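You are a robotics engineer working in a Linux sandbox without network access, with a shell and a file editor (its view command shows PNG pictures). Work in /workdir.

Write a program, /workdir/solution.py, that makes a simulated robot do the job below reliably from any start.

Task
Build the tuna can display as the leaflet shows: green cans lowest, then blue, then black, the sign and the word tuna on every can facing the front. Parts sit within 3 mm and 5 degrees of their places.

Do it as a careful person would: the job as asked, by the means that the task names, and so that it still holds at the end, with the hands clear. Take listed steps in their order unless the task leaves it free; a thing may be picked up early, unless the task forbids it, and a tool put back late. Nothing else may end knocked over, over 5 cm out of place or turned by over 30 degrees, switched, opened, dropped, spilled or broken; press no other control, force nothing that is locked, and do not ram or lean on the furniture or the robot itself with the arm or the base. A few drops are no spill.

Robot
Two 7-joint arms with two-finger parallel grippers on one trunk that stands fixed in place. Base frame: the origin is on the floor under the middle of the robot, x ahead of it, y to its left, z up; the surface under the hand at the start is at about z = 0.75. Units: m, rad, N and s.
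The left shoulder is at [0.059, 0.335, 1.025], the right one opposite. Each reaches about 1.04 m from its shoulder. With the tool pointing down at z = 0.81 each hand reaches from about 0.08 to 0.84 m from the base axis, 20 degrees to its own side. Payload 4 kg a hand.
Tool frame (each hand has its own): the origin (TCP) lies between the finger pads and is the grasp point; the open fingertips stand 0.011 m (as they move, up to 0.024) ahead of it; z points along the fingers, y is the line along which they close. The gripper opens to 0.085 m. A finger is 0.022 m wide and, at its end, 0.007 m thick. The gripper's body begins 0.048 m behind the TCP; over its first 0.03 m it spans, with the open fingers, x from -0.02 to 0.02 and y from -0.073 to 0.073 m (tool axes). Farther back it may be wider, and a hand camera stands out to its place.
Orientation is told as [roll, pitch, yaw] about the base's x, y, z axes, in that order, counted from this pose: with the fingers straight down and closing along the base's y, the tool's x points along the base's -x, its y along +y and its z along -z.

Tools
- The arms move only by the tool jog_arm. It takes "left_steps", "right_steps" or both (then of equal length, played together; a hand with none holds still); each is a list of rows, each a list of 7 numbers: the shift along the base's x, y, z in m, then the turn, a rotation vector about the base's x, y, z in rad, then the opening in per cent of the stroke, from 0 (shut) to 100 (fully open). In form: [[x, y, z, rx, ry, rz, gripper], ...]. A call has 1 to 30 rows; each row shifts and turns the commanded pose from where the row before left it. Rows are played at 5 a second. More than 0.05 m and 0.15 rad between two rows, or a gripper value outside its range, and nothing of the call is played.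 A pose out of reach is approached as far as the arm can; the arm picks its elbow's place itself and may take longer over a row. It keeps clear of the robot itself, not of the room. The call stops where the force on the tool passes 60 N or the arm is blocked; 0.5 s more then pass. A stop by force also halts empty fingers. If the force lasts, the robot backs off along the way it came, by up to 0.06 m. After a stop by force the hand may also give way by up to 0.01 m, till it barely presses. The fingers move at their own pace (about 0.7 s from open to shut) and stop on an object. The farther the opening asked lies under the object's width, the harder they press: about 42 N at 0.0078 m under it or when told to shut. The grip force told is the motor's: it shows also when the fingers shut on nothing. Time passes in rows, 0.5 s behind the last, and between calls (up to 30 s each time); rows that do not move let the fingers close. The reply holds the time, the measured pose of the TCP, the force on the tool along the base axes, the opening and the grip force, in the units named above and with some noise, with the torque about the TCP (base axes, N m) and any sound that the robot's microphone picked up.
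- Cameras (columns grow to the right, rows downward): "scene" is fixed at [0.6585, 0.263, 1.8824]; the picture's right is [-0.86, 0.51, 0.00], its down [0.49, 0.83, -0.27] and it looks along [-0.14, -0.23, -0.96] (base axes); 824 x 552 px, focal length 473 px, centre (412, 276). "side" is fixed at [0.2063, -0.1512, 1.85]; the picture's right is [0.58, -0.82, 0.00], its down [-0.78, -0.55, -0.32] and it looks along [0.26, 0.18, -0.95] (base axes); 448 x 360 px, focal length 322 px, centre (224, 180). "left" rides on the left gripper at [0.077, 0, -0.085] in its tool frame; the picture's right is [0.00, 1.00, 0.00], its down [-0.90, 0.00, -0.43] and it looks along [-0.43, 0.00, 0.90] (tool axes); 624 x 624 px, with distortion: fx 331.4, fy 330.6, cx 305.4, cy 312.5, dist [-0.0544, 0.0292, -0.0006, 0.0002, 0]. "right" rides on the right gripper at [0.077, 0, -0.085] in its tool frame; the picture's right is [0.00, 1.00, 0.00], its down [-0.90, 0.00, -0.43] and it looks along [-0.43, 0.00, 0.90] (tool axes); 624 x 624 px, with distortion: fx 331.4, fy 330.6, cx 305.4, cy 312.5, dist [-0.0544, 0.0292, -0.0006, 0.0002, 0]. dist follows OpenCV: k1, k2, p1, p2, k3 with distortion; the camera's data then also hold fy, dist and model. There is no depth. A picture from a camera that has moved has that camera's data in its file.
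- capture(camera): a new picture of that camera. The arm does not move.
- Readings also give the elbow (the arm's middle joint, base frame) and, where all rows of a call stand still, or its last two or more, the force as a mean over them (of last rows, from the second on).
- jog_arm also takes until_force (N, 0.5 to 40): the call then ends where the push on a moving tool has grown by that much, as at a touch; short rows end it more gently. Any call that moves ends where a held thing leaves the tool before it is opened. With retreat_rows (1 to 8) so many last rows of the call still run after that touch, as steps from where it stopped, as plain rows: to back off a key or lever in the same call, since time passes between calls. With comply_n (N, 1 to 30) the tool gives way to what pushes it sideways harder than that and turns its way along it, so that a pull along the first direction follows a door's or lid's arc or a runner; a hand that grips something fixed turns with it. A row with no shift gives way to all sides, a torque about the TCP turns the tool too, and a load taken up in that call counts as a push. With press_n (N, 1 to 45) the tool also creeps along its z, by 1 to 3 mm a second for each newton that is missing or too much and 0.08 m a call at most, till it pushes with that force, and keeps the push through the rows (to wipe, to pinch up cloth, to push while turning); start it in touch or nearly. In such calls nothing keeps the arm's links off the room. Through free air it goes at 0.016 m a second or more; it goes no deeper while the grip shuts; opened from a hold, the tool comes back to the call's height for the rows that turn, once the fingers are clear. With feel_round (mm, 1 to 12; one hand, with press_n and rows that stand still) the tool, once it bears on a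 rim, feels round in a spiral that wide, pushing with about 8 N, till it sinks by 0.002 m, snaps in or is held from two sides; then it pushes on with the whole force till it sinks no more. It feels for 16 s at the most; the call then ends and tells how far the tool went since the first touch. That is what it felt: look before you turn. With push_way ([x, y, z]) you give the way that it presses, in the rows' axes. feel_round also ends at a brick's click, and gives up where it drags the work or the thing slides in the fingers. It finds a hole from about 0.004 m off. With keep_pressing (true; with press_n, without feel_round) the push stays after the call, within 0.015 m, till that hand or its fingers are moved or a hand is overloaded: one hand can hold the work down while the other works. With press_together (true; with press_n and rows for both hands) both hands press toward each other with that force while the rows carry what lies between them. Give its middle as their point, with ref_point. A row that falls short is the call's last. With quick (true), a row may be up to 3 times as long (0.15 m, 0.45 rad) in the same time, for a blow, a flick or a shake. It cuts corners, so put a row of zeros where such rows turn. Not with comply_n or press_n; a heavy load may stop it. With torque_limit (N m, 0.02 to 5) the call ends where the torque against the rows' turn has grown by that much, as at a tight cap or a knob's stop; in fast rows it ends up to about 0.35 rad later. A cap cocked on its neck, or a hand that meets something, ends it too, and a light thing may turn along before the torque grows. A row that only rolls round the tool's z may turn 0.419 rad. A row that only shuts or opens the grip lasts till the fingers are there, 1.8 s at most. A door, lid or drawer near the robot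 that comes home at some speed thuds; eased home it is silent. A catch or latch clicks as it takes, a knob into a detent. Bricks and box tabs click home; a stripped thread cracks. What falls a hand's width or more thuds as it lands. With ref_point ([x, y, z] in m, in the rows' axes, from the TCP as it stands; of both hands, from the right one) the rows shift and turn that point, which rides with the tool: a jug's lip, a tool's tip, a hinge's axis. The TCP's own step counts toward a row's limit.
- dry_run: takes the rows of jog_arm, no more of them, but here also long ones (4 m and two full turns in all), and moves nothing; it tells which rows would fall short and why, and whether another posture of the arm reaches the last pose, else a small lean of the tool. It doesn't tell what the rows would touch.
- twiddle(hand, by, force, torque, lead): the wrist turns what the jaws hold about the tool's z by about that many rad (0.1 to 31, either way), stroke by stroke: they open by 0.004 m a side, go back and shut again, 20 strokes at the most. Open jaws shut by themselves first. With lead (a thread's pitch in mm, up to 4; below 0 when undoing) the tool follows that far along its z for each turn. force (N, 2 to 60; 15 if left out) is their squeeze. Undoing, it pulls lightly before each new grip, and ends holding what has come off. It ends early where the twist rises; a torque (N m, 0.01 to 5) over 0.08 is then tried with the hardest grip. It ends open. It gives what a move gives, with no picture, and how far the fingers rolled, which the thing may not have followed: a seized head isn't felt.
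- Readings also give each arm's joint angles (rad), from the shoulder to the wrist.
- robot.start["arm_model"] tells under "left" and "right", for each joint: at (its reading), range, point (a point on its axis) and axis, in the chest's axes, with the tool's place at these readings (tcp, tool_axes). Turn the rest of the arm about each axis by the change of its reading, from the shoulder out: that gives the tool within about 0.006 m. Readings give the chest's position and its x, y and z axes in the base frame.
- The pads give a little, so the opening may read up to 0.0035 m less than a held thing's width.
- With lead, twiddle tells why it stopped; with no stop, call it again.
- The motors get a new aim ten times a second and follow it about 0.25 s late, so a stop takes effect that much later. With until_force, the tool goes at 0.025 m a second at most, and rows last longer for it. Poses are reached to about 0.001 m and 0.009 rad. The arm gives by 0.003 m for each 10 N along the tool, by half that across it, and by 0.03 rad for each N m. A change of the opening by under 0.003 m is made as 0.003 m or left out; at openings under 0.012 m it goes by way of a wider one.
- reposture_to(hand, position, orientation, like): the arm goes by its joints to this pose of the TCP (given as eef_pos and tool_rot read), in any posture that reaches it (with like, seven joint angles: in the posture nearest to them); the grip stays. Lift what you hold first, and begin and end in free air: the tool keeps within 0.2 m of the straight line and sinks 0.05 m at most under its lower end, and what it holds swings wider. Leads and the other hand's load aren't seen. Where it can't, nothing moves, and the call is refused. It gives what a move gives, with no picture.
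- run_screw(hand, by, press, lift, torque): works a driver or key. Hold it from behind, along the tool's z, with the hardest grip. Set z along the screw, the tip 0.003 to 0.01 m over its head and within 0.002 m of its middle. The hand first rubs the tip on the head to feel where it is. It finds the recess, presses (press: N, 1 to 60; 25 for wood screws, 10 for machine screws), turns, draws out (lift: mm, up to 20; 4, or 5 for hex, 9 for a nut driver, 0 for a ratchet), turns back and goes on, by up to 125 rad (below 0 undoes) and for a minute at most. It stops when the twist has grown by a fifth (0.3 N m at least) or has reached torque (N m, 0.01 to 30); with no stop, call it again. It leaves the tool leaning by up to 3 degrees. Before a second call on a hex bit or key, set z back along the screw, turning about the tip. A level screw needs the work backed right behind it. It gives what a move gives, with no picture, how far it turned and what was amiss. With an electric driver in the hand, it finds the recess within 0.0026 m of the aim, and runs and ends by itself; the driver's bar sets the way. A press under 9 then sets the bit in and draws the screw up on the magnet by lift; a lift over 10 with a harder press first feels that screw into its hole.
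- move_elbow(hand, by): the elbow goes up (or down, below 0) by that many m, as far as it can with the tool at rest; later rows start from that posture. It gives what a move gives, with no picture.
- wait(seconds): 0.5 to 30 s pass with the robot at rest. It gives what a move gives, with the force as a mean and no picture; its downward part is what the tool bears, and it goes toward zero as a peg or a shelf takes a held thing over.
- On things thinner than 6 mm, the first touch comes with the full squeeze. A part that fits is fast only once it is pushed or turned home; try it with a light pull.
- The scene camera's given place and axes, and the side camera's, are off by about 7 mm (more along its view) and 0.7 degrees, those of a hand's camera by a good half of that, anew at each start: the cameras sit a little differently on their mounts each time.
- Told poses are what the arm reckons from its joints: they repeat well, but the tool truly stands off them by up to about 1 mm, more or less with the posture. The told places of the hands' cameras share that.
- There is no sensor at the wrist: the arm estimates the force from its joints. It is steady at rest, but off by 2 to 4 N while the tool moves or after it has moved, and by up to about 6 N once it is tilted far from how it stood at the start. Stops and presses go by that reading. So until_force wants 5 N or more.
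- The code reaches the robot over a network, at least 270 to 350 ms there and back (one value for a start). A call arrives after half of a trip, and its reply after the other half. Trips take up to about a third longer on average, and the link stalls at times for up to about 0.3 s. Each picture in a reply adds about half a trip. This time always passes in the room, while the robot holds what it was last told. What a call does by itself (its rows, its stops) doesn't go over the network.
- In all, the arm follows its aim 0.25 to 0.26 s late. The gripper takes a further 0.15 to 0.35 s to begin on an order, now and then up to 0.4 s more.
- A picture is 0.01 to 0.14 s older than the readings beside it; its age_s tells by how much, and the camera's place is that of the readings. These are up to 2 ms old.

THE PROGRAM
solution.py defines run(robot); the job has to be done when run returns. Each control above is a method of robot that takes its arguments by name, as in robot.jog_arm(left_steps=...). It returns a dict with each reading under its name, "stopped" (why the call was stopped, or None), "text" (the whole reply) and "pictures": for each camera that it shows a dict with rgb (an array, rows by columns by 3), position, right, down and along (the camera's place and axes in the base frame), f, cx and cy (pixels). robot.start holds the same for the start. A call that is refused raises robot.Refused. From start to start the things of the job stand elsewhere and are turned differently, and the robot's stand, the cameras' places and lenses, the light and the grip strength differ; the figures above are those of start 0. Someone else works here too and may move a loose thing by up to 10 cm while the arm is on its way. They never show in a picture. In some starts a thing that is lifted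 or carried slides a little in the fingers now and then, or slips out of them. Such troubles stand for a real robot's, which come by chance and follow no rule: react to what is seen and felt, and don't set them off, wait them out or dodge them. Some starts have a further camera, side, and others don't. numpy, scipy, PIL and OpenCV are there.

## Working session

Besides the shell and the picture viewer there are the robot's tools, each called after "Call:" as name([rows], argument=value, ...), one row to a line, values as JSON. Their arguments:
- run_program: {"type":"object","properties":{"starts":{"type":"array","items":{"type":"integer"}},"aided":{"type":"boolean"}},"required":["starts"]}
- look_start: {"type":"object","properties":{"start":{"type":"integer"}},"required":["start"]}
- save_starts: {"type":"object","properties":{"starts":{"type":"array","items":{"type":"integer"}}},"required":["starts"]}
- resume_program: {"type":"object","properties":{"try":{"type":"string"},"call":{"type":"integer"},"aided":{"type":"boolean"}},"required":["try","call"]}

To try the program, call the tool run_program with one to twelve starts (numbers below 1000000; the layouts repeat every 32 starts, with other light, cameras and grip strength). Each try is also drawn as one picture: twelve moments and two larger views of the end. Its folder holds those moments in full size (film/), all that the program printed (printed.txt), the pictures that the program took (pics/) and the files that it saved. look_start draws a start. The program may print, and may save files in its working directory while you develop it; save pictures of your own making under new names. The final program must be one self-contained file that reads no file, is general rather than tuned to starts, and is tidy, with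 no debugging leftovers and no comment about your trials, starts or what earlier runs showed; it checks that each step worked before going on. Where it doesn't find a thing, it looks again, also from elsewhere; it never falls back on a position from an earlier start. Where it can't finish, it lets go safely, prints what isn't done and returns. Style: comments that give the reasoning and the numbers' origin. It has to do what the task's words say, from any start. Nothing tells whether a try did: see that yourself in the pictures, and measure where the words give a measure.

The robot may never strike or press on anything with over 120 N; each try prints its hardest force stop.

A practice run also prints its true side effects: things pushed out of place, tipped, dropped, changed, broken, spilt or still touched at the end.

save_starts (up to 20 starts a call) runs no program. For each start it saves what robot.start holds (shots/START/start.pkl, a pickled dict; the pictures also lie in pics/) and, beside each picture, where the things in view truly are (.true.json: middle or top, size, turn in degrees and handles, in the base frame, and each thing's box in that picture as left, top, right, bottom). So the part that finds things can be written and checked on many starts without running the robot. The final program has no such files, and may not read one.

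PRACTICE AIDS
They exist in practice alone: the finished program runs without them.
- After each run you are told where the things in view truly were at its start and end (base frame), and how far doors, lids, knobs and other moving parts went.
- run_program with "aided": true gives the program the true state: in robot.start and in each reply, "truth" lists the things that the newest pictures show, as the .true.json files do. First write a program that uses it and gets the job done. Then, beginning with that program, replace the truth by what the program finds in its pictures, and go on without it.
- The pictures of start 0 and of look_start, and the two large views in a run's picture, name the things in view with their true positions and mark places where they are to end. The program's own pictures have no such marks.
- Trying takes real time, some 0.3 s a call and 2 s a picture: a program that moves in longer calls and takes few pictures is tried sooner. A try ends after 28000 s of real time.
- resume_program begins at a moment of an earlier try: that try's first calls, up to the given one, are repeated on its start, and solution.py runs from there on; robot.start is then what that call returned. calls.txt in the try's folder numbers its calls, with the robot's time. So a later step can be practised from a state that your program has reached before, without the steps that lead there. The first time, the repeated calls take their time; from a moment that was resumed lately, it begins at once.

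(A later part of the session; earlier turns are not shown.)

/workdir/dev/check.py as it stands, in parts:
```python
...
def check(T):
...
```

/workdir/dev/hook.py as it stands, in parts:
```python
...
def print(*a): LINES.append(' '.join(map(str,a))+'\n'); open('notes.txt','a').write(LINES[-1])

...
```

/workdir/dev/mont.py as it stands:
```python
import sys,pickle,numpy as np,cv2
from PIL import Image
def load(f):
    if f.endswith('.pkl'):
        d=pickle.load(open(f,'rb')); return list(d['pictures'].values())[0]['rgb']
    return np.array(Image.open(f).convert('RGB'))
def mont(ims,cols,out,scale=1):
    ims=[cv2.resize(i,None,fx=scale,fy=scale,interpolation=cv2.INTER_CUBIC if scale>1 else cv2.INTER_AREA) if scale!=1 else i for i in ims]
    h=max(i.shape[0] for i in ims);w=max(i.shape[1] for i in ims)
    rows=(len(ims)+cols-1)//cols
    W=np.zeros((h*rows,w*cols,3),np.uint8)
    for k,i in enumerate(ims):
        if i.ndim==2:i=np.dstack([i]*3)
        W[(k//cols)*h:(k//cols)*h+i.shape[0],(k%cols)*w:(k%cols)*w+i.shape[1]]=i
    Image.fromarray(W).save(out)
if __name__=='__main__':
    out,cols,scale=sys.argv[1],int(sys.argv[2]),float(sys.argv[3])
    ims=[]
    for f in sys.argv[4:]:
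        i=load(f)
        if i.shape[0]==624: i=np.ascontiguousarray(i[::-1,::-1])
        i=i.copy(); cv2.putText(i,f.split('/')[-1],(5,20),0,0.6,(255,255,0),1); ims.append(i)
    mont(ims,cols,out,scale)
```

```bash
cd /workdir && ls runs/024_start16; cat > dev/chk2.py <<'E'
"""stdin: 'start x y z deg' x 14 in the order of the run's report (mm)."""
import sys; from check import check
N=['display base','display post']+['small sweet corn can']*4+['long shelf']+['small spring water can']*3+['short shelf']+['small hot pepper can']*2+['display sign']
for l in sys.stdin:
    v=list(map(float,l.replace(';',' ').split()));s=v.pop(0);assert len(v)==56,len(v)
    print(int(s),check([(n,[x/1000 for x in v[4*i:4*i+3]],v[4*i+3]) for i,n in enumerate(N)]))
E
cd dev; python3 chk2.py <<'E'
16 588 9 772 -91;622 9 846 89;570 -21 783 -90;569 -81 783 -91;570 40 783 -91;572 100 783 -90;587 10 807 -91;569 10 828 -92;568 -51 828 -91;571 69 828 -90;588 10 852 -91;569 -20 873 -90;570 40 873 -90;622 9 933 -91
17 576 16 772 -96;609 12 846 84;555 -12 783 -96;548 -72 783 -97;561 48 783 -96;567 107 783 -96;576 16 807 -96;557 17 828 -96;552 -43 828 -95;563 77 828 -95;575 15 852 -96;555 -13 873 -96;560 48 873 -95;610 13 933 -96
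18 635 118 772 -90;668 118 846 90;617 88 783 -91;618 209 783 -91;617 149 783 -91;616 28 783 -91;634 119 807 -90;616 119 828 -91;617 58 828 -90;617 179 828 -91;634 118 852 -90;617 89 873 -89;616 148 873 -90;668 118 933 -91
19 617 -75 772 -86;651 -71 846 95;602 -106 783 -86;606 -166 783 -85;598 -46 783 -85;592 14 783 -85;617 -75 807 -85;599 -76 828 -85;604 -136 828 -85;593 -16 828 -85;617 -74 852 -86;601 -106 873 -85;597 -46 873 -85;652 -71 933 -85
20 622 7 772 -94;656 5 846 86;607 38 783 -94;611 99 783 -93;602 -21 783 -94;597 -82 783 -94;622 6 807 -94;604 8 828 -94;600 -52 828 -94;608 68 828 -94;622 8 852 -94;601 -21 873 -94;606 39 873 -94;656 6 933 -94
E
```

```text
calls.txt
film
film.png
pics
printed.txt
solution.py
16 OK  worst 1.5 mm (short shelf), 1 deg (small sweet corn can)
17 OK  worst 1.5 mm (small spring water can), 1 deg (small sweet corn can)
18 OK  worst 1.4 mm (small spring water can), 1 deg (display sign)
19 OK  worst 2.0 mm (display sign), 1 deg (display post)
20 OK  worst 1.5 mm (long shelf), 1 deg (small sweet corn can)
```

View /workdir/runs/024_start20/film.png

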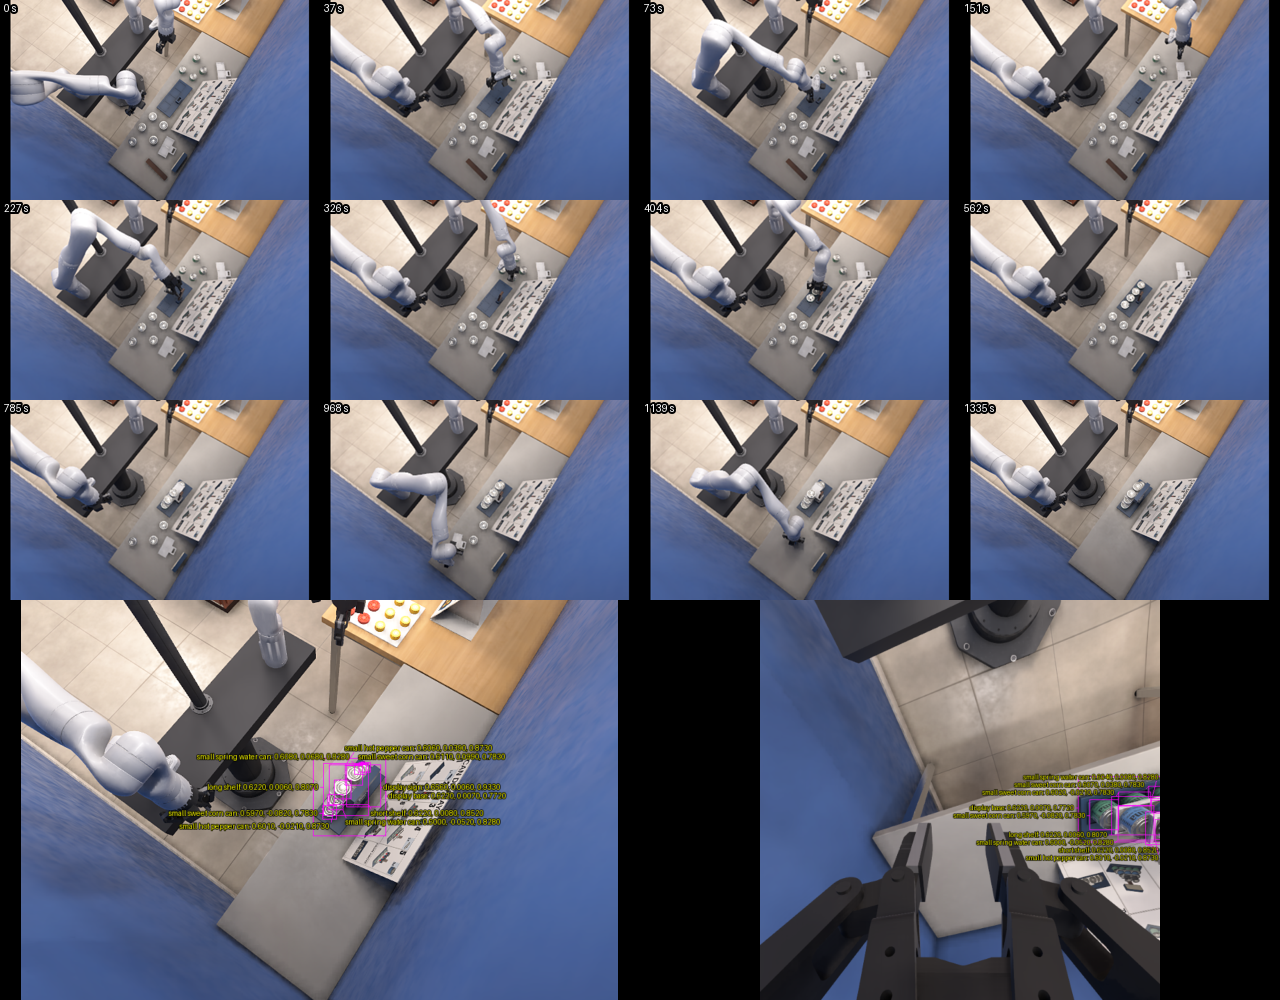

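Call:
run_program(starts=[21,22,23,24,25])

```text
start 21: the program ran to its end; ended at 1361 s after 723 calls; force stops 0; side effects: none; picture: runs/025_start21/film.png
truly, at the start (base frame, m): display base middle [0.563, 0.018, 0.772], turned -101.0 degrees; display post middle [0.708, -0.424, 0.756], turned -68.0 degrees; small sweet corn can middle [0.515, 0.217, 0.769], turned -61.0 degrees; small sweet corn can middle [0.509, 0.35, 0.769], turned -109.0 degrees; small sweet corn can middle [0.616, 0.22, 0.769], turned -128.0 degrees; small sweet corn can middle [0.605, 0.362, 0.769], turned -45.0 degrees; long shelf middle [0.746, 0.39, 0.755], turned -106.0 degrees; small spring water can middle [0.513, -0.203, 0.769], turned -108.0 degrees; small spring water can middle [0.521, -0.293, 0.769], turned -86.0 degrees; small spring water can middle [0.528, -0.417, 0.769], turned -48.0 degrees; short shelf middle [0.73, -0.294, 0.755], turned -99.0 degrees; small hot pepper can middle [0.606, -0.209, 0.769], turned -74.0 degrees; small hot pepper can middle [0.598, -0.291, 0.769], turned -92.0 degrees; display sign middle [0.827, -0.328, 0.775], turned -97.0 degrees; leaflet middle [0.766, 0.01, 0.883], turned -90.0 degrees
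truly, at the end (base frame, m): display base middle [0.563, 0.018, 0.772], turned -101.0 degrees; display post middle [0.595, 0.011, 0.846], turned 79.0 degrees; small sweet corn can middle [0.54, -0.008, 0.783], turned -101.0 degrees; small sweet corn can middle [0.529, -0.068, 0.783], turned -101.0 degrees; small sweet corn can middle [0.551, 0.051, 0.783], turned -101.0 degrees; small sweet corn can middle [0.563, 0.11, 0.783], turned -100.0 degrees; long shelf middle [0.562, 0.018, 0.807], turned -101.0 degrees; small spring water can middle [0.544, 0.021, 0.828], turned -101.0 degrees; small spring water can middle [0.533, -0.038, 0.828], turned -101.0 degrees; small spring water can middle [0.556, 0.081, 0.828], turned -101.0 degrees; short shelf middle [0.561, 0.018, 0.852], turned -101.0 degrees; small hot pepper can middle [0.539, -0.008, 0.873], turned -101.0 degrees; small hot pepper can middle [0.55, 0.051, 0.873], turned -102.0 degrees; display sign middle [0.594, 0.012, 0.933], turned -101.0 degrees
The post didn't come up (stopped in row 3 (right hand): the held thing left the tool; the commanded pose is now the measured one).
The blue can isn't as it was.
The display is built.

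start 22: the program ran to its end; ended at 1350 s after 707 calls; force stops 0; side effects: none; picture: runs/025_start22/film.png
truly, at the start (base frame, m): display base middle [0.619, 0.001, 0.772], turned -84.0 degrees; display post middle [0.796, -0.442, 0.756], turned -110.0 degrees; small sweet corn can middle [0.561, 0.216, 0.769], turned -64.0 degrees; small sweet corn can middle [0.577, 0.328, 0.769], turned -102.0 degrees; small sweet corn can middle [0.649, 0.202, 0.769], turned -135.0 degrees; small sweet corn can middle [0.669, 0.322, 0.769], turned -118.0 degrees; long shelf middle [0.77, 0.485, 0.755], turned -15.0 degrees; small spring water can middle [0.581, -0.195, 0.769], turned -114.0 degrees; small spring water can middle [0.57, -0.272, 0.769], turned -91.0 degrees; small spring water can middle [0.607, -0.42, 0.769], turned -45.0 degrees; short shelf middle [0.772, -0.311, 0.755], turned -90.0 degrees; small hot pepper can middle [0.666, -0.2, 0.769], turned -57.0 degrees; small hot pepper can middle [0.654, -0.305, 0.769], turned -113.0 degrees; display sign middle [0.857, -0.284, 0.775], turned -88.0 degrees; leaflet middle [0.816, 0.01, 0.883], turned -90.0 degrees
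truly, at the end (base frame, m): display base middle [0.619, 0.001, 0.772], turned -84.0 degrees; display post middle [0.653, 0.004, 0.846], turned 96.0 degrees; small sweet corn can middle [0.597, 0.029, 0.783], turned -83.0 degrees; small sweet corn can middle [0.591, 0.088, 0.783], turned -83.0 degrees; small sweet corn can middle [0.604, -0.032, 0.783], turned -83.0 degrees; small sweet corn can middle [0.61, -0.09, 0.783], turned -84.0 degrees; long shelf middle [0.618, 0.0, 0.807], turned -84.0 degrees; small spring water can middle [0.6, -0.002, 0.828], turned -85.0 degrees; small spring water can middle [0.607, -0.062, 0.828], turned -85.0 degrees; small spring water can middle [0.594, 0.057, 0.828], turned -85.0 degrees; short shelf middle [0.619, 0.001, 0.852], turned -84.0 degrees; small hot pepper can middle [0.604, -0.031, 0.873], turned -84.0 degrees; small hot pepper can middle [0.598, 0.029, 0.873], turned -84.0 degrees; display sign middle [0.653, 0.004, 0.933], turned -83.0 degrees
The display is built.

start 23: the program ran to its end; ended at 1453 s after 755 calls; force stops 0; side effects: none; picture: runs/025_start23/film.png
truly, at the start (base frame, m): display base middle [0.632, 0.078, 0.772], turned -92.0 degrees; display post middle [0.807, -0.396, 0.756], turned -87.0 degrees; small sweet corn can middle [0.581, 0.265, 0.769], turned -66.0 degrees; small sweet corn can middle [0.571, 0.362, 0.769], turned -83.0 degrees; small sweet corn can middle [0.666, 0.27, 0.769], turned -128.0 degrees; small sweet corn can middle [0.667, 0.377, 0.769], turned -76.0 degrees; long shelf middle [0.775, 0.438, 0.755], turned 91.0 degrees; small spring water can middle [0.566, -0.13, 0.769], turned -135.0 degrees; small spring water can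 middle [0.574, -0.22, 0.769], turned -79.0 degrees; small spring water can middle [0.567, -0.352, 0.769], turned -48.0 degrees; short shelf middle [0.788, -0.256, 0.755], turned -89.0 degrees; small hot pepper can middle [0.666, -0.115, 0.769], turned -54.0 degrees; small hot pepper can middle [0.663, -0.224, 0.769], turned -112.0 degrees; display sign middle [0.867, -0.252, 0.775], turned -92.0 degrees; leaflet middle [0.816, 0.06, 0.883], turned -90.0 degrees
truly, at the end (base frame, m): display base middle [0.632, 0.078, 0.772], turned -92.0 degrees; display post middle [0.665, 0.077, 0.846], turned 88.0 degrees; small sweet corn can middle [0.613, 0.048, 0.783], turned -92.0 degrees; small sweet corn can middle [0.61, -0.012, 0.783], turned -91.0 degrees; small sweet corn can middle [0.614, 0.108, 0.783], turned -90.0 degrees; small sweet corn can middle [0.616, 0.169, 0.783], turned -91.0 degrees; long shelf middle [0.631, 0.078, 0.807], turned -92.0 degrees; small spring water can middle [0.613, 0.079, 0.828], turned -92.0 degrees; small spring water can middle [0.611, 0.019, 0.828], turned -92.0 degrees; small spring water can middle [0.615, 0.138, 0.828], turned -92.0 degrees; short shelf middle [0.631, 0.078, 0.852], turned -92.0 degrees; small hot pepper can middle [0.612, 0.048, 0.873], turned -91.0 degrees; small hot pepper can middle [0.614, 0.108, 0.873], turned -91.0 degrees; display sign middle [0.666, 0.078, 0.933], turned -91.0 degrees
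The display is built.

start 24: the program ran to its end; ended at 1292 s after 634 calls; force stops 0; side effects: none; picture: runs/025_start24/film.png
truly, at the start (base frame, m): display base middle [0.545, 0.05, 0.772], turned -89.0 degrees; display post middle [0.687, -0.413, 0.756], turned -70.0 degrees; small sweet corn can middle [0.528, 0.242, 0.769], turned -58.0 degrees; small sweet corn can middle [0.553, 0.362, 0.769], turned -104.0 degrees; small sweet corn can middle [0.616, 0.27, 0.769], turned -128.0 degrees; small sweet corn can middle [0.674, 0.355, 0.769], turned 179.0 degrees; long shelf middle [0.618, 0.471, 0.755], turned -178.0 degrees; small spring water can middle [0.52, -0.152, 0.769], turned -113.0 degrees; small spring water can middle [0.543, -0.237, 0.769], turned -71.0 degrees; small spring water can middle [0.528, -0.327, 0.769], turned -66.0 degrees; short shelf middle [0.736, -0.259, 0.755], turned -88.0 degrees; small hot pepper can middle [0.613, -0.149, 0.769], turned -60.0 degrees; small hot pepper can middle [0.626, -0.234, 0.769], turned -101.0 degrees; display sign middle [0.816, -0.228, 0.775], turned -93.0 degrees; leaflet middle [0.769, 0.066, 0.883], turned -90.0 degrees
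truly, at the end (base frame, m): display base middle [0.545, 0.05, 0.772], turned -89.0 degrees; display post middle [0.579, 0.05, 0.846], turned 91.0 degrees; small sweet corn can middle [0.528, 0.019, 0.783], turned -89.0 degrees; small sweet corn can middle [0.529, -0.041, 0.783], turned -88.0 degrees; small sweet corn can middle [0.526, 0.08, 0.783], turned -88.0 degrees; small sweet corn can middle [0.526, 0.14, 0.783], turned -88.0 degrees; long shelf middle [0.544, 0.05, 0.807], turned -88.0 degrees; small spring water can middle [0.527, 0.05, 0.828], turned -89.0 degrees; small spring water can middle [0.529, -0.011, 0.828], turned -89.0 degrees; small spring water can middle [0.525, 0.108, 0.828], turned -89.0 degrees; short shelf middle [0.545, 0.05, 0.852], turned -89.0 degrees; small hot pepper can middle [0.528, 0.02, 0.873], turned -89.0 degrees; small hot pepper can middle [0.527, 0.079, 0.873], turned -89.0 degrees; display sign middle [0.579, 0.05, 0.933], turned -89.0 degrees
The display is built.

start 25: the program ran to its end; ended at 1957 s after 929 calls; force stops 0; side effects: none; picture: runs/025_start25/film.png
truly, at the start (base frame, m): display base middle [0.606, 0.118, 0.772], turned -82.0 degrees; display post middle [0.737, -0.362, 0.756], turned -72.0 degrees; small sweet corn can middle [0.575, 0.32, 0.769], turned -56.0 degrees; small sweet corn can middle [0.565, 0.409, 0.769], turned -104.0 degrees; small sweet corn can middle [0.666, 0.32, 0.769], turned -128.0 degrees; small sweet corn can middle [0.694, 0.407, 0.769], turned -75.0 degrees; long shelf middle [0.711, 0.519, 0.755], turned 171.0 degrees; small spring water can middle [0.568, -0.086, 0.769], turned -123.0 degrees; small spring water can middle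 [0.589, -0.186, 0.769], turned -79.0 degrees; small spring water can middle [0.602, -0.301, 0.769], turned -65.0 degrees; short shelf middle [0.781, -0.197, 0.755], turned -82.0 degrees; small hot pepper can middle [0.656, -0.104, 0.769], turned -62.0 degrees; small hot pepper can middle [0.68, -0.187, 0.769], turned -95.0 degrees; display sign middle [0.873, -0.229, 0.775], turned -89.0 degrees; leaflet middle [0.816, 0.11, 0.883], turned -90.0 degrees
truly, at the end (base frame, m): display base middle [0.606, 0.118, 0.772], turned -82.0 degrees; display post middle [0.64, 0.122, 0.846], turned 98.0 degrees; small sweet corn can middle [0.592, 0.086, 0.783], turned -82.0 degrees; small sweet corn can middle [0.584, 0.146, 0.783], turned -83.0 degrees; small sweet corn can middle [0.577, 0.205, 0.783], turned -81.0 degrees; small sweet corn can middle [0.6, 0.025, 0.783], turned -82.0 degrees; long shelf middle [0.606, 0.118, 0.807], turned -83.0 degrees; small spring water can middle [0.587, 0.115, 0.828], turned -83.0 degrees; small spring water can middle [0.595, 0.056, 0.828], turned -83.0 degrees; small spring water can middle [0.58, 0.174, 0.828], turned -82.0 degrees; short shelf middle [0.606, 0.117, 0.852], turned -82.0 degrees; small hot pepper can middle [0.592, 0.085, 0.873], turned -82.0 degrees; small hot pepper can middle [0.584, 0.145, 0.873], turned -81.0 degrees; display sign middle [0.64, 0.122, 0.933], turned -82.0 degrees
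The green can isn't as it was.
The left arm was stopped in row 8 (left hand): the held thing left the tool; the commanded pose is now the measured one.
The right arm was stopped in row 5 (right hand): the held thing left the tool; the commanded pose is now the measured one.
The right arm was stopped in row 4 (right hand): the held thing left the tool; the commanded pose is now the measured one.
The display is built.
```

```bash
cd /workdir/dev; python3 chk2.py <<'E'
21 563 18 772 -101;595 11 846 79;540 -8 783 -101;529 -68 783 -101;551 51 783 -101;563 110 783 -100;562 18 807 -101;544 21 828 -101;533 -38 828 -101;556 81 828 -101;561 18 852 -101;539 -8 873 -101;550 51 873 -102;594 12 933 -101
22 619 1 772 -84;653 4 846 96;597 29 783 -83;591 88 783 -83;604 -32 783 -83;610 -90 783 -84;618 0 807 -84;600 -2 828 -85;607 -62 828 -85;594 57 828 -85;619 1 852 -84;604 -31 873 -84;598 29 873 -84;653 4 933 -83
23 632 78 772 -92;665 77 846 88;613 48 783 -92;610 -12 783 -91;614 108 783 -90;616 169 783 -91;631 78 807 -92;613 79 828 -92;611 19 828 -92;615 138 828 -92;631 78 852 -92;612 48 873 -91;614 108 873 -91;666 78 933 -91
24 545 50 772 -89;579 50 846 91;528 19 783 -89;529 -41 783 -88;526 80 783 -88;526 140 783 -88;544 50 807 -88;527 50 828 -89;529 -11 828 -89;525 108 828 -89;545 50 852 -89;528 20 873 -89;527 79 873 -89;579 50 933 -89
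25 606 118 772 -82;640 122 846 98;592 86 783 -82;584 146 783 -83;577 205 783 -81;600 25 783 -82;606 118 807 -83;587 115 828 -83;595 56 828 -83;580 174 828 -82;606 117 852 -82;592 85 873 -82;584 145 873 -81;640 122 933 -82
E
python3 - <<'E'
import glob,numpy as np,cv2
from PIL import Image
from mont import mont
ims=[]
for s in range(16,26):
    d=glob.glob(f'/workdir/runs/02[45]_start{s}')[0]
    f=sorted(glob.glob(d+'/pics/*.png'),key=lambda f:int(f.split('/')[-1].split('_')[0]))[-1]
    im=np.ascontiguousarray(np.array(Image.open(f).convert('RGB'))[::-1,::-1][60:560,110:510]);cv2.putText(im,str(s),(5,25),0,0.8,(255,255,0),2);ims.append(im)
mont(ims,5,'ends.png',0.95)
E
```

```text
21 OK  worst 2.4 mm (display sign), 1 deg (small sweet corn can)
22 OK  worst 2.0 mm (small spring water can), 1 deg (display sign)
23 OK  worst 1.3 mm (small spring water can), 2 deg (small sweet corn can)
24 OK  worst 1.9 mm (small spring water can), 1 deg (long shelf)
25 OK  worst 1.5 mm (small sweet corn can), 1 deg (long shelf)
```

View /workdir/dev/ends.png

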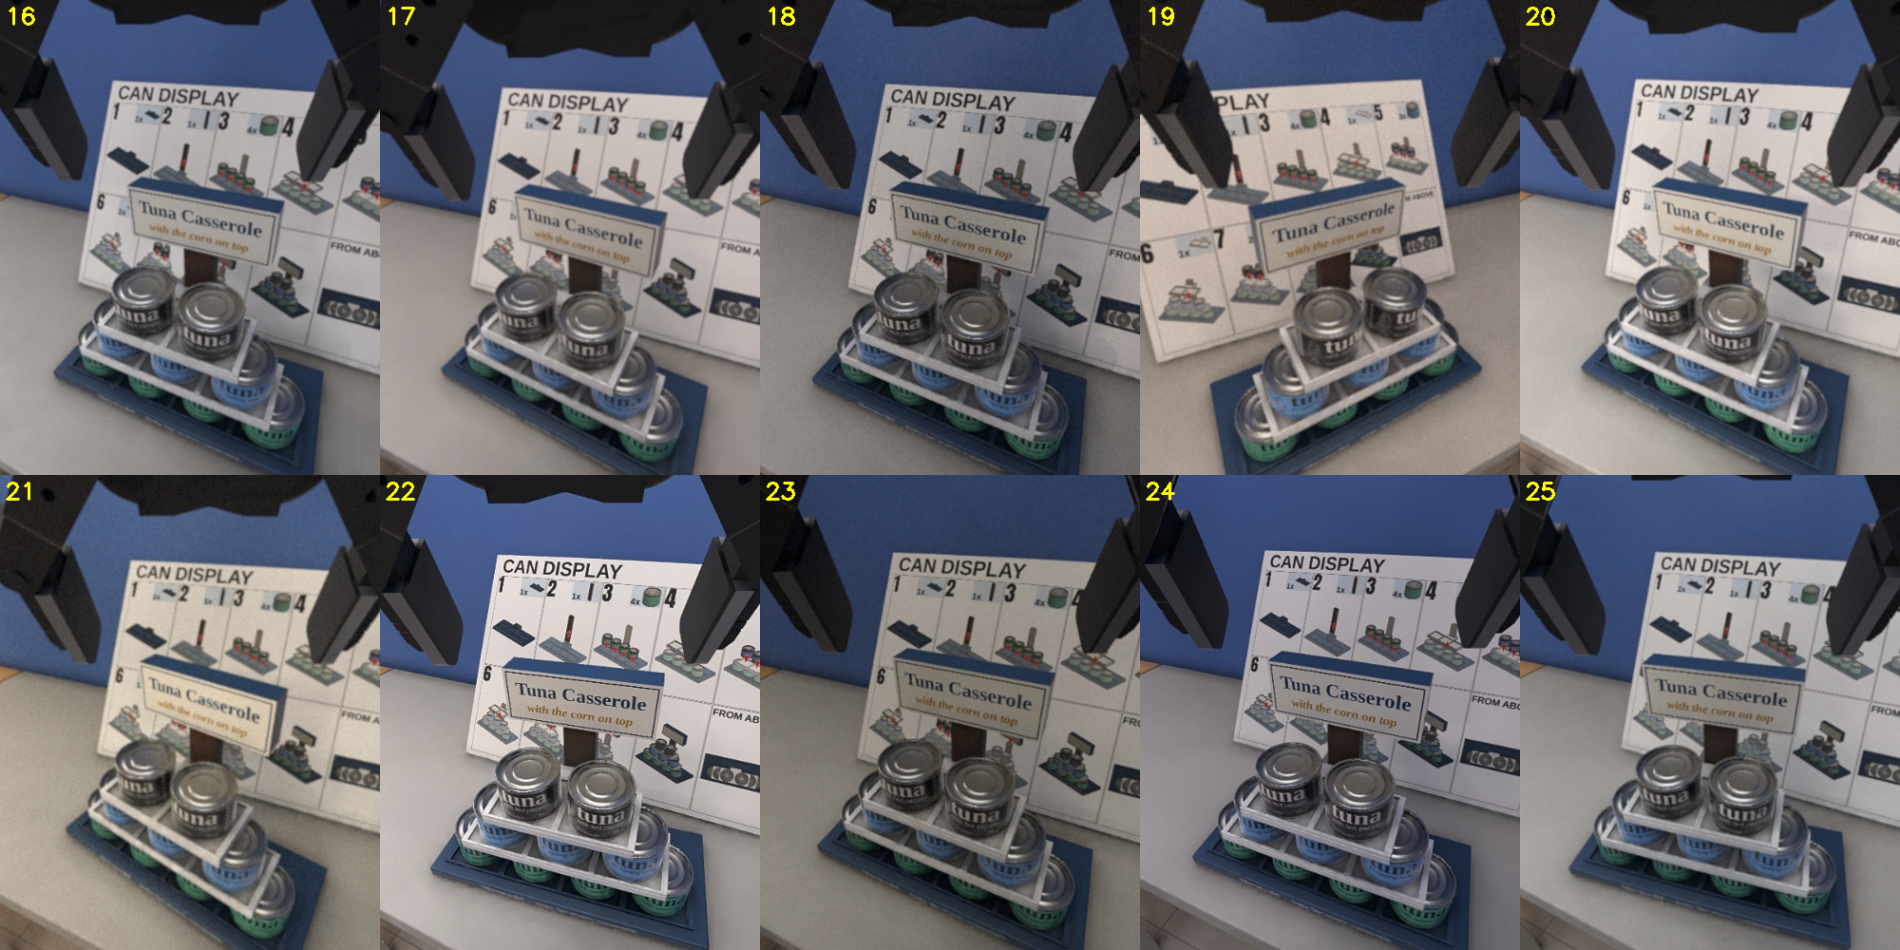

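Call:
run_program(starts=[26,27,28,29,30,31])

```text
start 26: the program ran to its end; ended at 405 s after 162 calls; force stops 0; side effects: none; picture: runs/026_start26/film.png
truly, at the start (base frame, m): display base middle [0.656, 0.004, 0.772], turned 87.0 degrees; display post middle [0.798, -0.426, 0.756], turned -86.0 degrees; small sweet corn can middle [0.623, 0.204, 0.769], turned -74.0 degrees; small sweet corn can middle [0.609, 0.334, 0.769], turned -101.0 degrees; small sweet corn can middle [0.717, 0.218, 0.769], turned -128.0 degrees; small sweet corn can middle [0.739, 0.321, 0.769], turned -67.0 degrees; long shelf middle [0.742, 0.456, 0.755], turned 16.0 degrees; small spring water can middle [0.624, -0.191, 0.769], turned -113.0 degrees; small spring water can middle [0.613, -0.275, 0.769], turned -85.0 degrees; small spring water can middle [0.651, -0.396, 0.769], turned -42.0 degrees; short shelf middle [0.827, -0.287, 0.755], turned -100.0 degrees; small hot pepper can middle [0.715, -0.199, 0.769], turned -56.0 degrees; small hot pepper can middle [0.691, -0.305, 0.769], turned -107.0 degrees; display sign middle [0.928, -0.269, 0.775], turned -99.0 degrees; leaflet middle [0.87, 0.036, 0.883], turned -90.0 degrees
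truly, at the end (base frame, m): display base middle [0.656, 0.004, 0.772], turned 87.0 degrees; display post middle [0.798, -0.426, 0.756], turned -86.0 degrees; small sweet corn can middle [0.623, 0.204, 0.769], turned -74.0 degrees; small sweet corn can middle [0.609, 0.334, 0.769], turned -101.0 degrees; small sweet corn can middle [0.717, 0.218, 0.769], turned -128.0 degrees; small sweet corn can middle [0.739, 0.321, 0.769], turned -67.0 degrees; long shelf middle [0.742, 0.456, 0.755], turned 16.0 degrees; small spring water can middle [0.624, -0.191, 0.769], turned -113.0 degrees; small spring water can middle [0.613, -0.275, 0.769], turned -85.0 degrees; small spring water can middle [0.607, -0.389, 0.769], turned -63.0 degrees; short shelf middle [0.827, -0.287, 0.755], turned -100.0 degrees; small hot pepper can middle [0.715, -0.199, 0.769], turned -56.0 degrees; small hot pepper can middle [0.691, -0.305, 0.769], turned -107.0 degrees; display sign middle [0.928, -0.269, 0.775], turned -99.0 degrees
There is no post that a hand can bring.
There is no post that a hand can bring.
Not done: There is no post that a hand can bring. Still to be placed: post, green can, green can, green can, green can, long shelf, blue can, blue can, blue can, short shelf, black can, black can, sign

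start 27: the program ran to its end; ended at 319 s after 138 calls; force stops 0; side effects: none; picture: runs/026_start27/film.png
truly, at the start (base frame, m): display base middle [0.567, 0.025, 0.772], turned 94.0 degrees; display post middle [0.676, -0.459, 0.756], turned -73.0 degrees; small sweet corn can middle [0.531, 0.215, 0.769], turned -66.0 degrees; small sweet corn can middle [0.51, 0.306, 0.769], turned -113.0 degrees; small sweet corn can middle [0.616, 0.22, 0.769], turned -128.0 degrees; small sweet corn can middle [0.701, 0.287, 0.769], turned -103.0 degrees; long shelf middle [0.671, 0.426, 0.755], turned -170.0 degrees; small spring water can middle [0.515, -0.186, 0.769], turned -116.0 degrees; small spring water can middle [0.524, -0.273, 0.769], turned -79.0 degrees; small spring water can middle [0.538, -0.396, 0.769], turned -42.0 degrees; short shelf middle [0.729, -0.284, 0.755], turned -94.0 degrees; small hot pepper can middle [0.617, -0.185, 0.769], turned -56.0 degrees; small hot pepper can middle [0.629, -0.286, 0.769], turned -81.0 degrees; display sign middle [0.822, -0.341, 0.775], turned -85.0 degrees; leaflet middle [0.766, 0.01, 0.883], turned -90.0 degrees
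truly, at the end (base frame, m): display base middle [0.567, 0.025, 0.772], turned 94.0 degrees; display post middle [0.676, -0.459, 0.756], turned -73.0 degrees; small sweet corn can middle [0.531, 0.215, 0.769], turned -66.0 degrees; small sweet corn can middle [0.51, 0.306, 0.769], turned -113.0 degrees; small sweet corn can middle [0.616, 0.22, 0.769], turned -128.0 degrees; small sweet corn can middle [0.701, 0.287, 0.769], turned -103.0 degrees; long shelf middle [0.671, 0.426, 0.755], turned -170.0 degrees; small spring water can middle [0.515, -0.186, 0.769], turned -116.0 degrees; small spring water can middle [0.524, -0.273, 0.769], turned -79.0 degrees; small spring water can middle [0.538, -0.396, 0.769], turned -42.0 degrees; short shelf middle [0.729, -0.284, 0.755], turned -94.0 degrees; small hot pepper can middle [0.617, -0.185, 0.769], turned -56.0 degrees; small hot pepper can middle [0.629, -0.286, 0.769], turned -81.0 degrees; display sign middle [0.822, -0.341, 0.775], turned -85.0 degrees
There is no post that a hand can bring.
There is no post that a hand can bring.
Not done: There is no post that a hand can bring. Still to be placed: post, green can, green can, green can, green can, long shelf, blue can, blue can, blue can, short shelf, black can, black can, sign

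start 28: the program ran to its end; ended at 1680 s after 823 calls; force stops 0; side effects: none; picture: runs/026_start28/film.png
truly, at the start (base frame, m): display base middle [0.55, -0.036, 0.772], turned -85.0 degrees; display post middle [0.705, -0.479, 0.756], turned -78.0 degrees; small sweet corn can middle [0.531, 0.165, 0.769], turned -66.0 degrees; small sweet corn can middle [0.515, 0.263, 0.769], turned -95.0 degrees; small sweet corn can middle [0.616, 0.17, 0.769], turned -128.0 degrees; small sweet corn can middle [0.617, 0.256, 0.769], turned -92.0 degrees; long shelf middle [0.723, 0.392, 0.755], turned -91.0 degrees; small spring water can middle [0.521, -0.248, 0.769], turned -98.0 degrees; small spring water can middle [0.536, -0.335, 0.769], turned -76.0 degrees; small spring water can middle [0.546, -0.459, 0.769], turned -64.0 degrees; short shelf middle [0.727, -0.35, 0.755], turned -90.0 degrees; small hot pepper can middle [0.607, -0.232, 0.769], turned -41.0 degrees; small hot pepper can middle [0.622, -0.339, 0.769], turned -116.0 degrees; display sign middle [0.812, -0.358, 0.775], turned -85.0 degrees; leaflet middle [0.766, -0.04, 0.883], turned -90.0 degrees
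truly, at the end (base frame, m): display base middle [0.55, -0.036, 0.772], turned -85.0 degrees; display post middle [0.585, -0.033, 0.846], turned 95.0 degrees; small sweet corn can middle [0.535, -0.068, 0.783], turned -85.0 degrees; small sweet corn can middle [0.524, 0.052, 0.783], turned -83.0 degrees; small sweet corn can middle [0.53, -0.007, 0.783], turned -84.0 degrees; small sweet corn can middle [0.54, -0.128, 0.783], turned -85.0 degrees; long shelf middle [0.55, -0.036, 0.807], turned -85.0 degrees; small spring water can middle [0.532, -0.037, 0.828], turned -85.0 degrees; small spring water can middle [0.539, -0.097, 0.828], turned -84.0 degrees; small spring water can middle [0.527, 0.023, 0.828], turned -83.0 degrees; short shelf middle [0.551, -0.035, 0.852], turned -85.0 degrees; small hot pepper can middle [0.536, -0.068, 0.873], turned -85.0 degrees; small hot pepper can middle [0.531, -0.007, 0.873], turned -85.0 degrees; display sign middle [0.585, -0.033, 0.933], turned -85.0 degrees; corn wheel middle [0.357, 0.628, 0.767], turned 104.0 degrees; corn wheel middle [0.284, 0.628, 0.767], turned 101.0 degrees
The green can didn't come up (stopped in row 3 (left hand): the held thing left the tool; the commanded pose is now the measured one).
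The left arm was stopped in row 7 (left hand): the held thing left the tool; the commanded pose is now the measured one.
The blue can didn't come up (stopped in row 3 (right hand): the held thing left the tool; the commanded pose is now the measured one).
The right arm was stopped in row 1 (right hand): the held thing left the tool; the commanded pose is now the measured one.
The display is built.

start 29: the program ran to its end; ended at 1876 s after 894 calls; force stops 0; side effects: none; picture: runs/026_start29/film.png
truly, at the start (base frame, m): display base middle [0.601, 0.008, 0.772], turned -100.0 degrees; display post middle [0.687, -0.461, 0.756], turned -88.0 degrees; small sweet corn can middle [0.581, 0.204, 0.769], turned -71.0 degrees; small sweet corn can middle [0.581, 0.33, 0.769], turned -107.0 degrees; small sweet corn can middle [0.666, 0.22, 0.769], turned -128.0 degrees; small sweet corn can middle [0.665, 0.316, 0.769], turned -77.0 degrees; long shelf middle [0.82, 0.353, 0.755], turned -11.0 degrees; small spring water can middle [0.594, -0.193, 0.769], turned -143.0 degrees; small spring water can middle [0.557, -0.286, 0.769], turned -65.0 degrees; small spring water can middle [0.579, -0.388, 0.769], turned -48.0 degrees; short shelf middle [0.769, -0.311, 0.755], turned -95.0 degrees; small hot pepper can middle [0.676, -0.2, 0.769], turned 87.0 degrees; small hot pepper can middle [0.67, -0.278, 0.769], turned -88.0 degrees; display sign middle [0.875, -0.292, 0.775], turned -86.0 degrees
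truly, at the end (base frame, m): display base middle [0.601, 0.008, 0.772], turned -100.0 degrees; display post middle [0.634, 0.002, 0.846], turned 80.0 degrees; small sweet corn can middle [0.578, -0.018, 0.783], turned -100.0 degrees; small sweet corn can middle [0.599, 0.101, 0.783], turned -99.0 degrees; small sweet corn can middle [0.588, 0.041, 0.783], turned -99.0 degrees; small sweet corn can middle [0.566, -0.077, 0.783], turned -100.0 degrees; long shelf middle [0.601, 0.007, 0.807], turned -100.0 degrees; small spring water can middle [0.583, 0.011, 0.828], turned -100.0 degrees; small spring water can middle [0.573, -0.049, 0.828], turned -100.0 degrees; small spring water can middle [0.593, 0.07, 0.828], turned -100.0 degrees; short shelf middle [0.6, 0.009, 0.852], turned -100.0 degrees; small hot pepper can middle [0.577, -0.017, 0.873], turned -99.0 degrees; small hot pepper can middle [0.588, 0.041, 0.873], turned -100.0 degrees; display sign middle [0.635, 0.003, 0.933], turned -100.0 degrees
The left arm was stopped in row 5 (left hand): the held thing left the tool; the commanded pose is now the measured one.
The blue can isn't as it was.
The blue can didn't come up (stopped in row 3 (right hand): the held thing left the tool; the commanded pose is now the measured one).
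The blue can didn't come up (stopped in row 3 (right hand): the held thing left the tool; the commanded pose is now the measured one).
The black can didn't come up (stopped in row 3 (right hand): the held thing left the tool; the commanded pose is now the measured one).
The display is built.

start 30: the program ran to its end; ended at 1411 s after 691 calls; force stops 0; side effects: none; picture: runs/026_start30/film.png
truly, at the start (base frame, m): display base middle [0.593, -0.086, 0.772], turned -91.0 degrees; display post middle [0.812, -0.513, 0.756], turned -83.0 degrees; small sweet corn can middle [0.571, 0.122, 0.769], turned -69.0 degrees; small sweet corn can middle [0.561, 0.249, 0.769], turned -119.0 degrees; small sweet corn can middle [0.666, 0.12, 0.769], turned -128.0 degrees; small sweet corn can middle [0.652, 0.227, 0.769], turned -105.0 degrees; long shelf middle [0.776, 0.278, 0.755], turned 87.0 degrees; small spring water can middle [0.581, -0.279, 0.769], turned -112.0 degrees; small spring water can middle [0.575, -0.366, 0.769], turned -61.0 degrees; small spring water can middle [0.575, -0.516, 0.769], turned -37.0 degrees; short shelf middle [0.774, -0.394, 0.755], turned -89.0 degrees; small hot pepper can middle [0.666, -0.3, 0.769], turned -57.0 degrees; small hot pepper can middle [0.676, -0.412, 0.769], turned -10.0 degrees; display sign middle [0.876, -0.393, 0.775], turned -84.0 degrees; leaflet middle [0.816, -0.09, 0.883], turned -90.0 degrees
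truly, at the end (base frame, m): display base middle [0.593, -0.086, 0.772], turned -91.0 degrees; display post middle [0.627, -0.086, 0.846], turned 89.0 degrees; small sweet corn can middle [0.574, -0.115, 0.783], turned -91.0 degrees; small sweet corn can middle [0.577, 0.005, 0.783], turned -90.0 degrees; small sweet corn can middle [0.576, -0.055, 0.783], turned -90.0 degrees; small sweet corn can middle [0.573, -0.175, 0.783], turned -90.0 degrees; long shelf middle [0.593, -0.085, 0.807], turned -90.0 degrees; small spring water can middle [0.574, -0.085, 0.828], turned -90.0 degrees; small spring water can middle [0.574, -0.145, 0.828], turned -91.0 degrees; small spring water can middle [0.576, -0.025, 0.828], turned -89.0 degrees; short shelf middle [0.592, -0.084, 0.852], turned -91.0 degrees; small hot pepper can middle [0.574, -0.114, 0.873], turned -91.0 degrees; small hot pepper can middle [0.575, -0.055, 0.873], turned -91.0 degrees; display sign middle [0.627, -0.086, 0.933], turned -91.0 degrees; corn wheel middle [0.334, 0.578, 0.767], turned 101.0 degrees; corn wheel middle [0.407, 0.578, 0.767], turned 104.0 degrees
The post isn't as it was.
The display is built.

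start 31: the program ran to its end; ended at 1349 s after 670 calls; force stops 0; side effects: none; picture: runs/026_start31/film.png
truly, at the start (base frame, m): display base middle [0.606, 0.0, 0.772], turned -101.0 degrees; display post middle [0.74, -0.41, 0.756], turned -92.0 degrees; small sweet corn can middle [0.574, 0.215, 0.769], turned -69.0 degrees; small sweet corn can middle [0.586, 0.325, 0.769], turned -114.0 degrees; small sweet corn can middle [0.666, 0.22, 0.769], turned -128.0 degrees; small sweet corn can middle [0.677, 0.307, 0.769], turned -79.0 degrees; long shelf middle [0.816, 0.383, 0.755], turned 118.0 degrees; small spring water can middle [0.581, -0.195, 0.769], turned -117.0 degrees; small spring water can middle [0.559, -0.286, 0.769], turned -67.0 degrees; small spring water can middle [0.599, -0.425, 0.769], turned -44.0 degrees; short shelf middle [0.784, -0.305, 0.755], turned -88.0 degrees; small hot pepper can middle [0.666, -0.2, 0.769], turned -57.0 degrees; small hot pepper can middle [0.667, -0.302, 0.769], turned -101.0 degrees; display sign middle [0.87, -0.302, 0.775], turned -98.0 degrees; leaflet middle [0.816, 0.015, 0.883], turned -90.0 degrees
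truly, at the end (base frame, m): display base middle [0.606, 0.0, 0.772], turned -101.0 degrees; display post middle [0.639, -0.007, 0.846], turned 79.0 degrees; small sweet corn can middle [0.582, -0.026, 0.783], turned -101.0 degrees; small sweet corn can middle [0.607, 0.091, 0.783], turned -101.0 degrees; small sweet corn can middle [0.594, 0.033, 0.783], turned -101.0 degrees; small sweet corn can middle [0.57, -0.086, 0.783], turned -102.0 degrees; long shelf middle [0.605, 0.0, 0.807], turned -101.0 degrees; small spring water can middle [0.587, 0.003, 0.828], turned -102.0 degrees; small spring water can middle [0.576, -0.056, 0.828], turned -102.0 degrees; small spring water can middle [0.599, 0.061, 0.828], turned -102.0 degrees; short shelf middle [0.606, 0.0, 0.852], turned -101.0 degrees; small hot pepper can middle [0.582, -0.027, 0.873], turned -102.0 degrees; small hot pepper can middle [0.594, 0.032, 0.873], turned -102.0 degrees; display sign middle [0.64, -0.007, 0.933], turned -101.0 degrees
The display is built.
```

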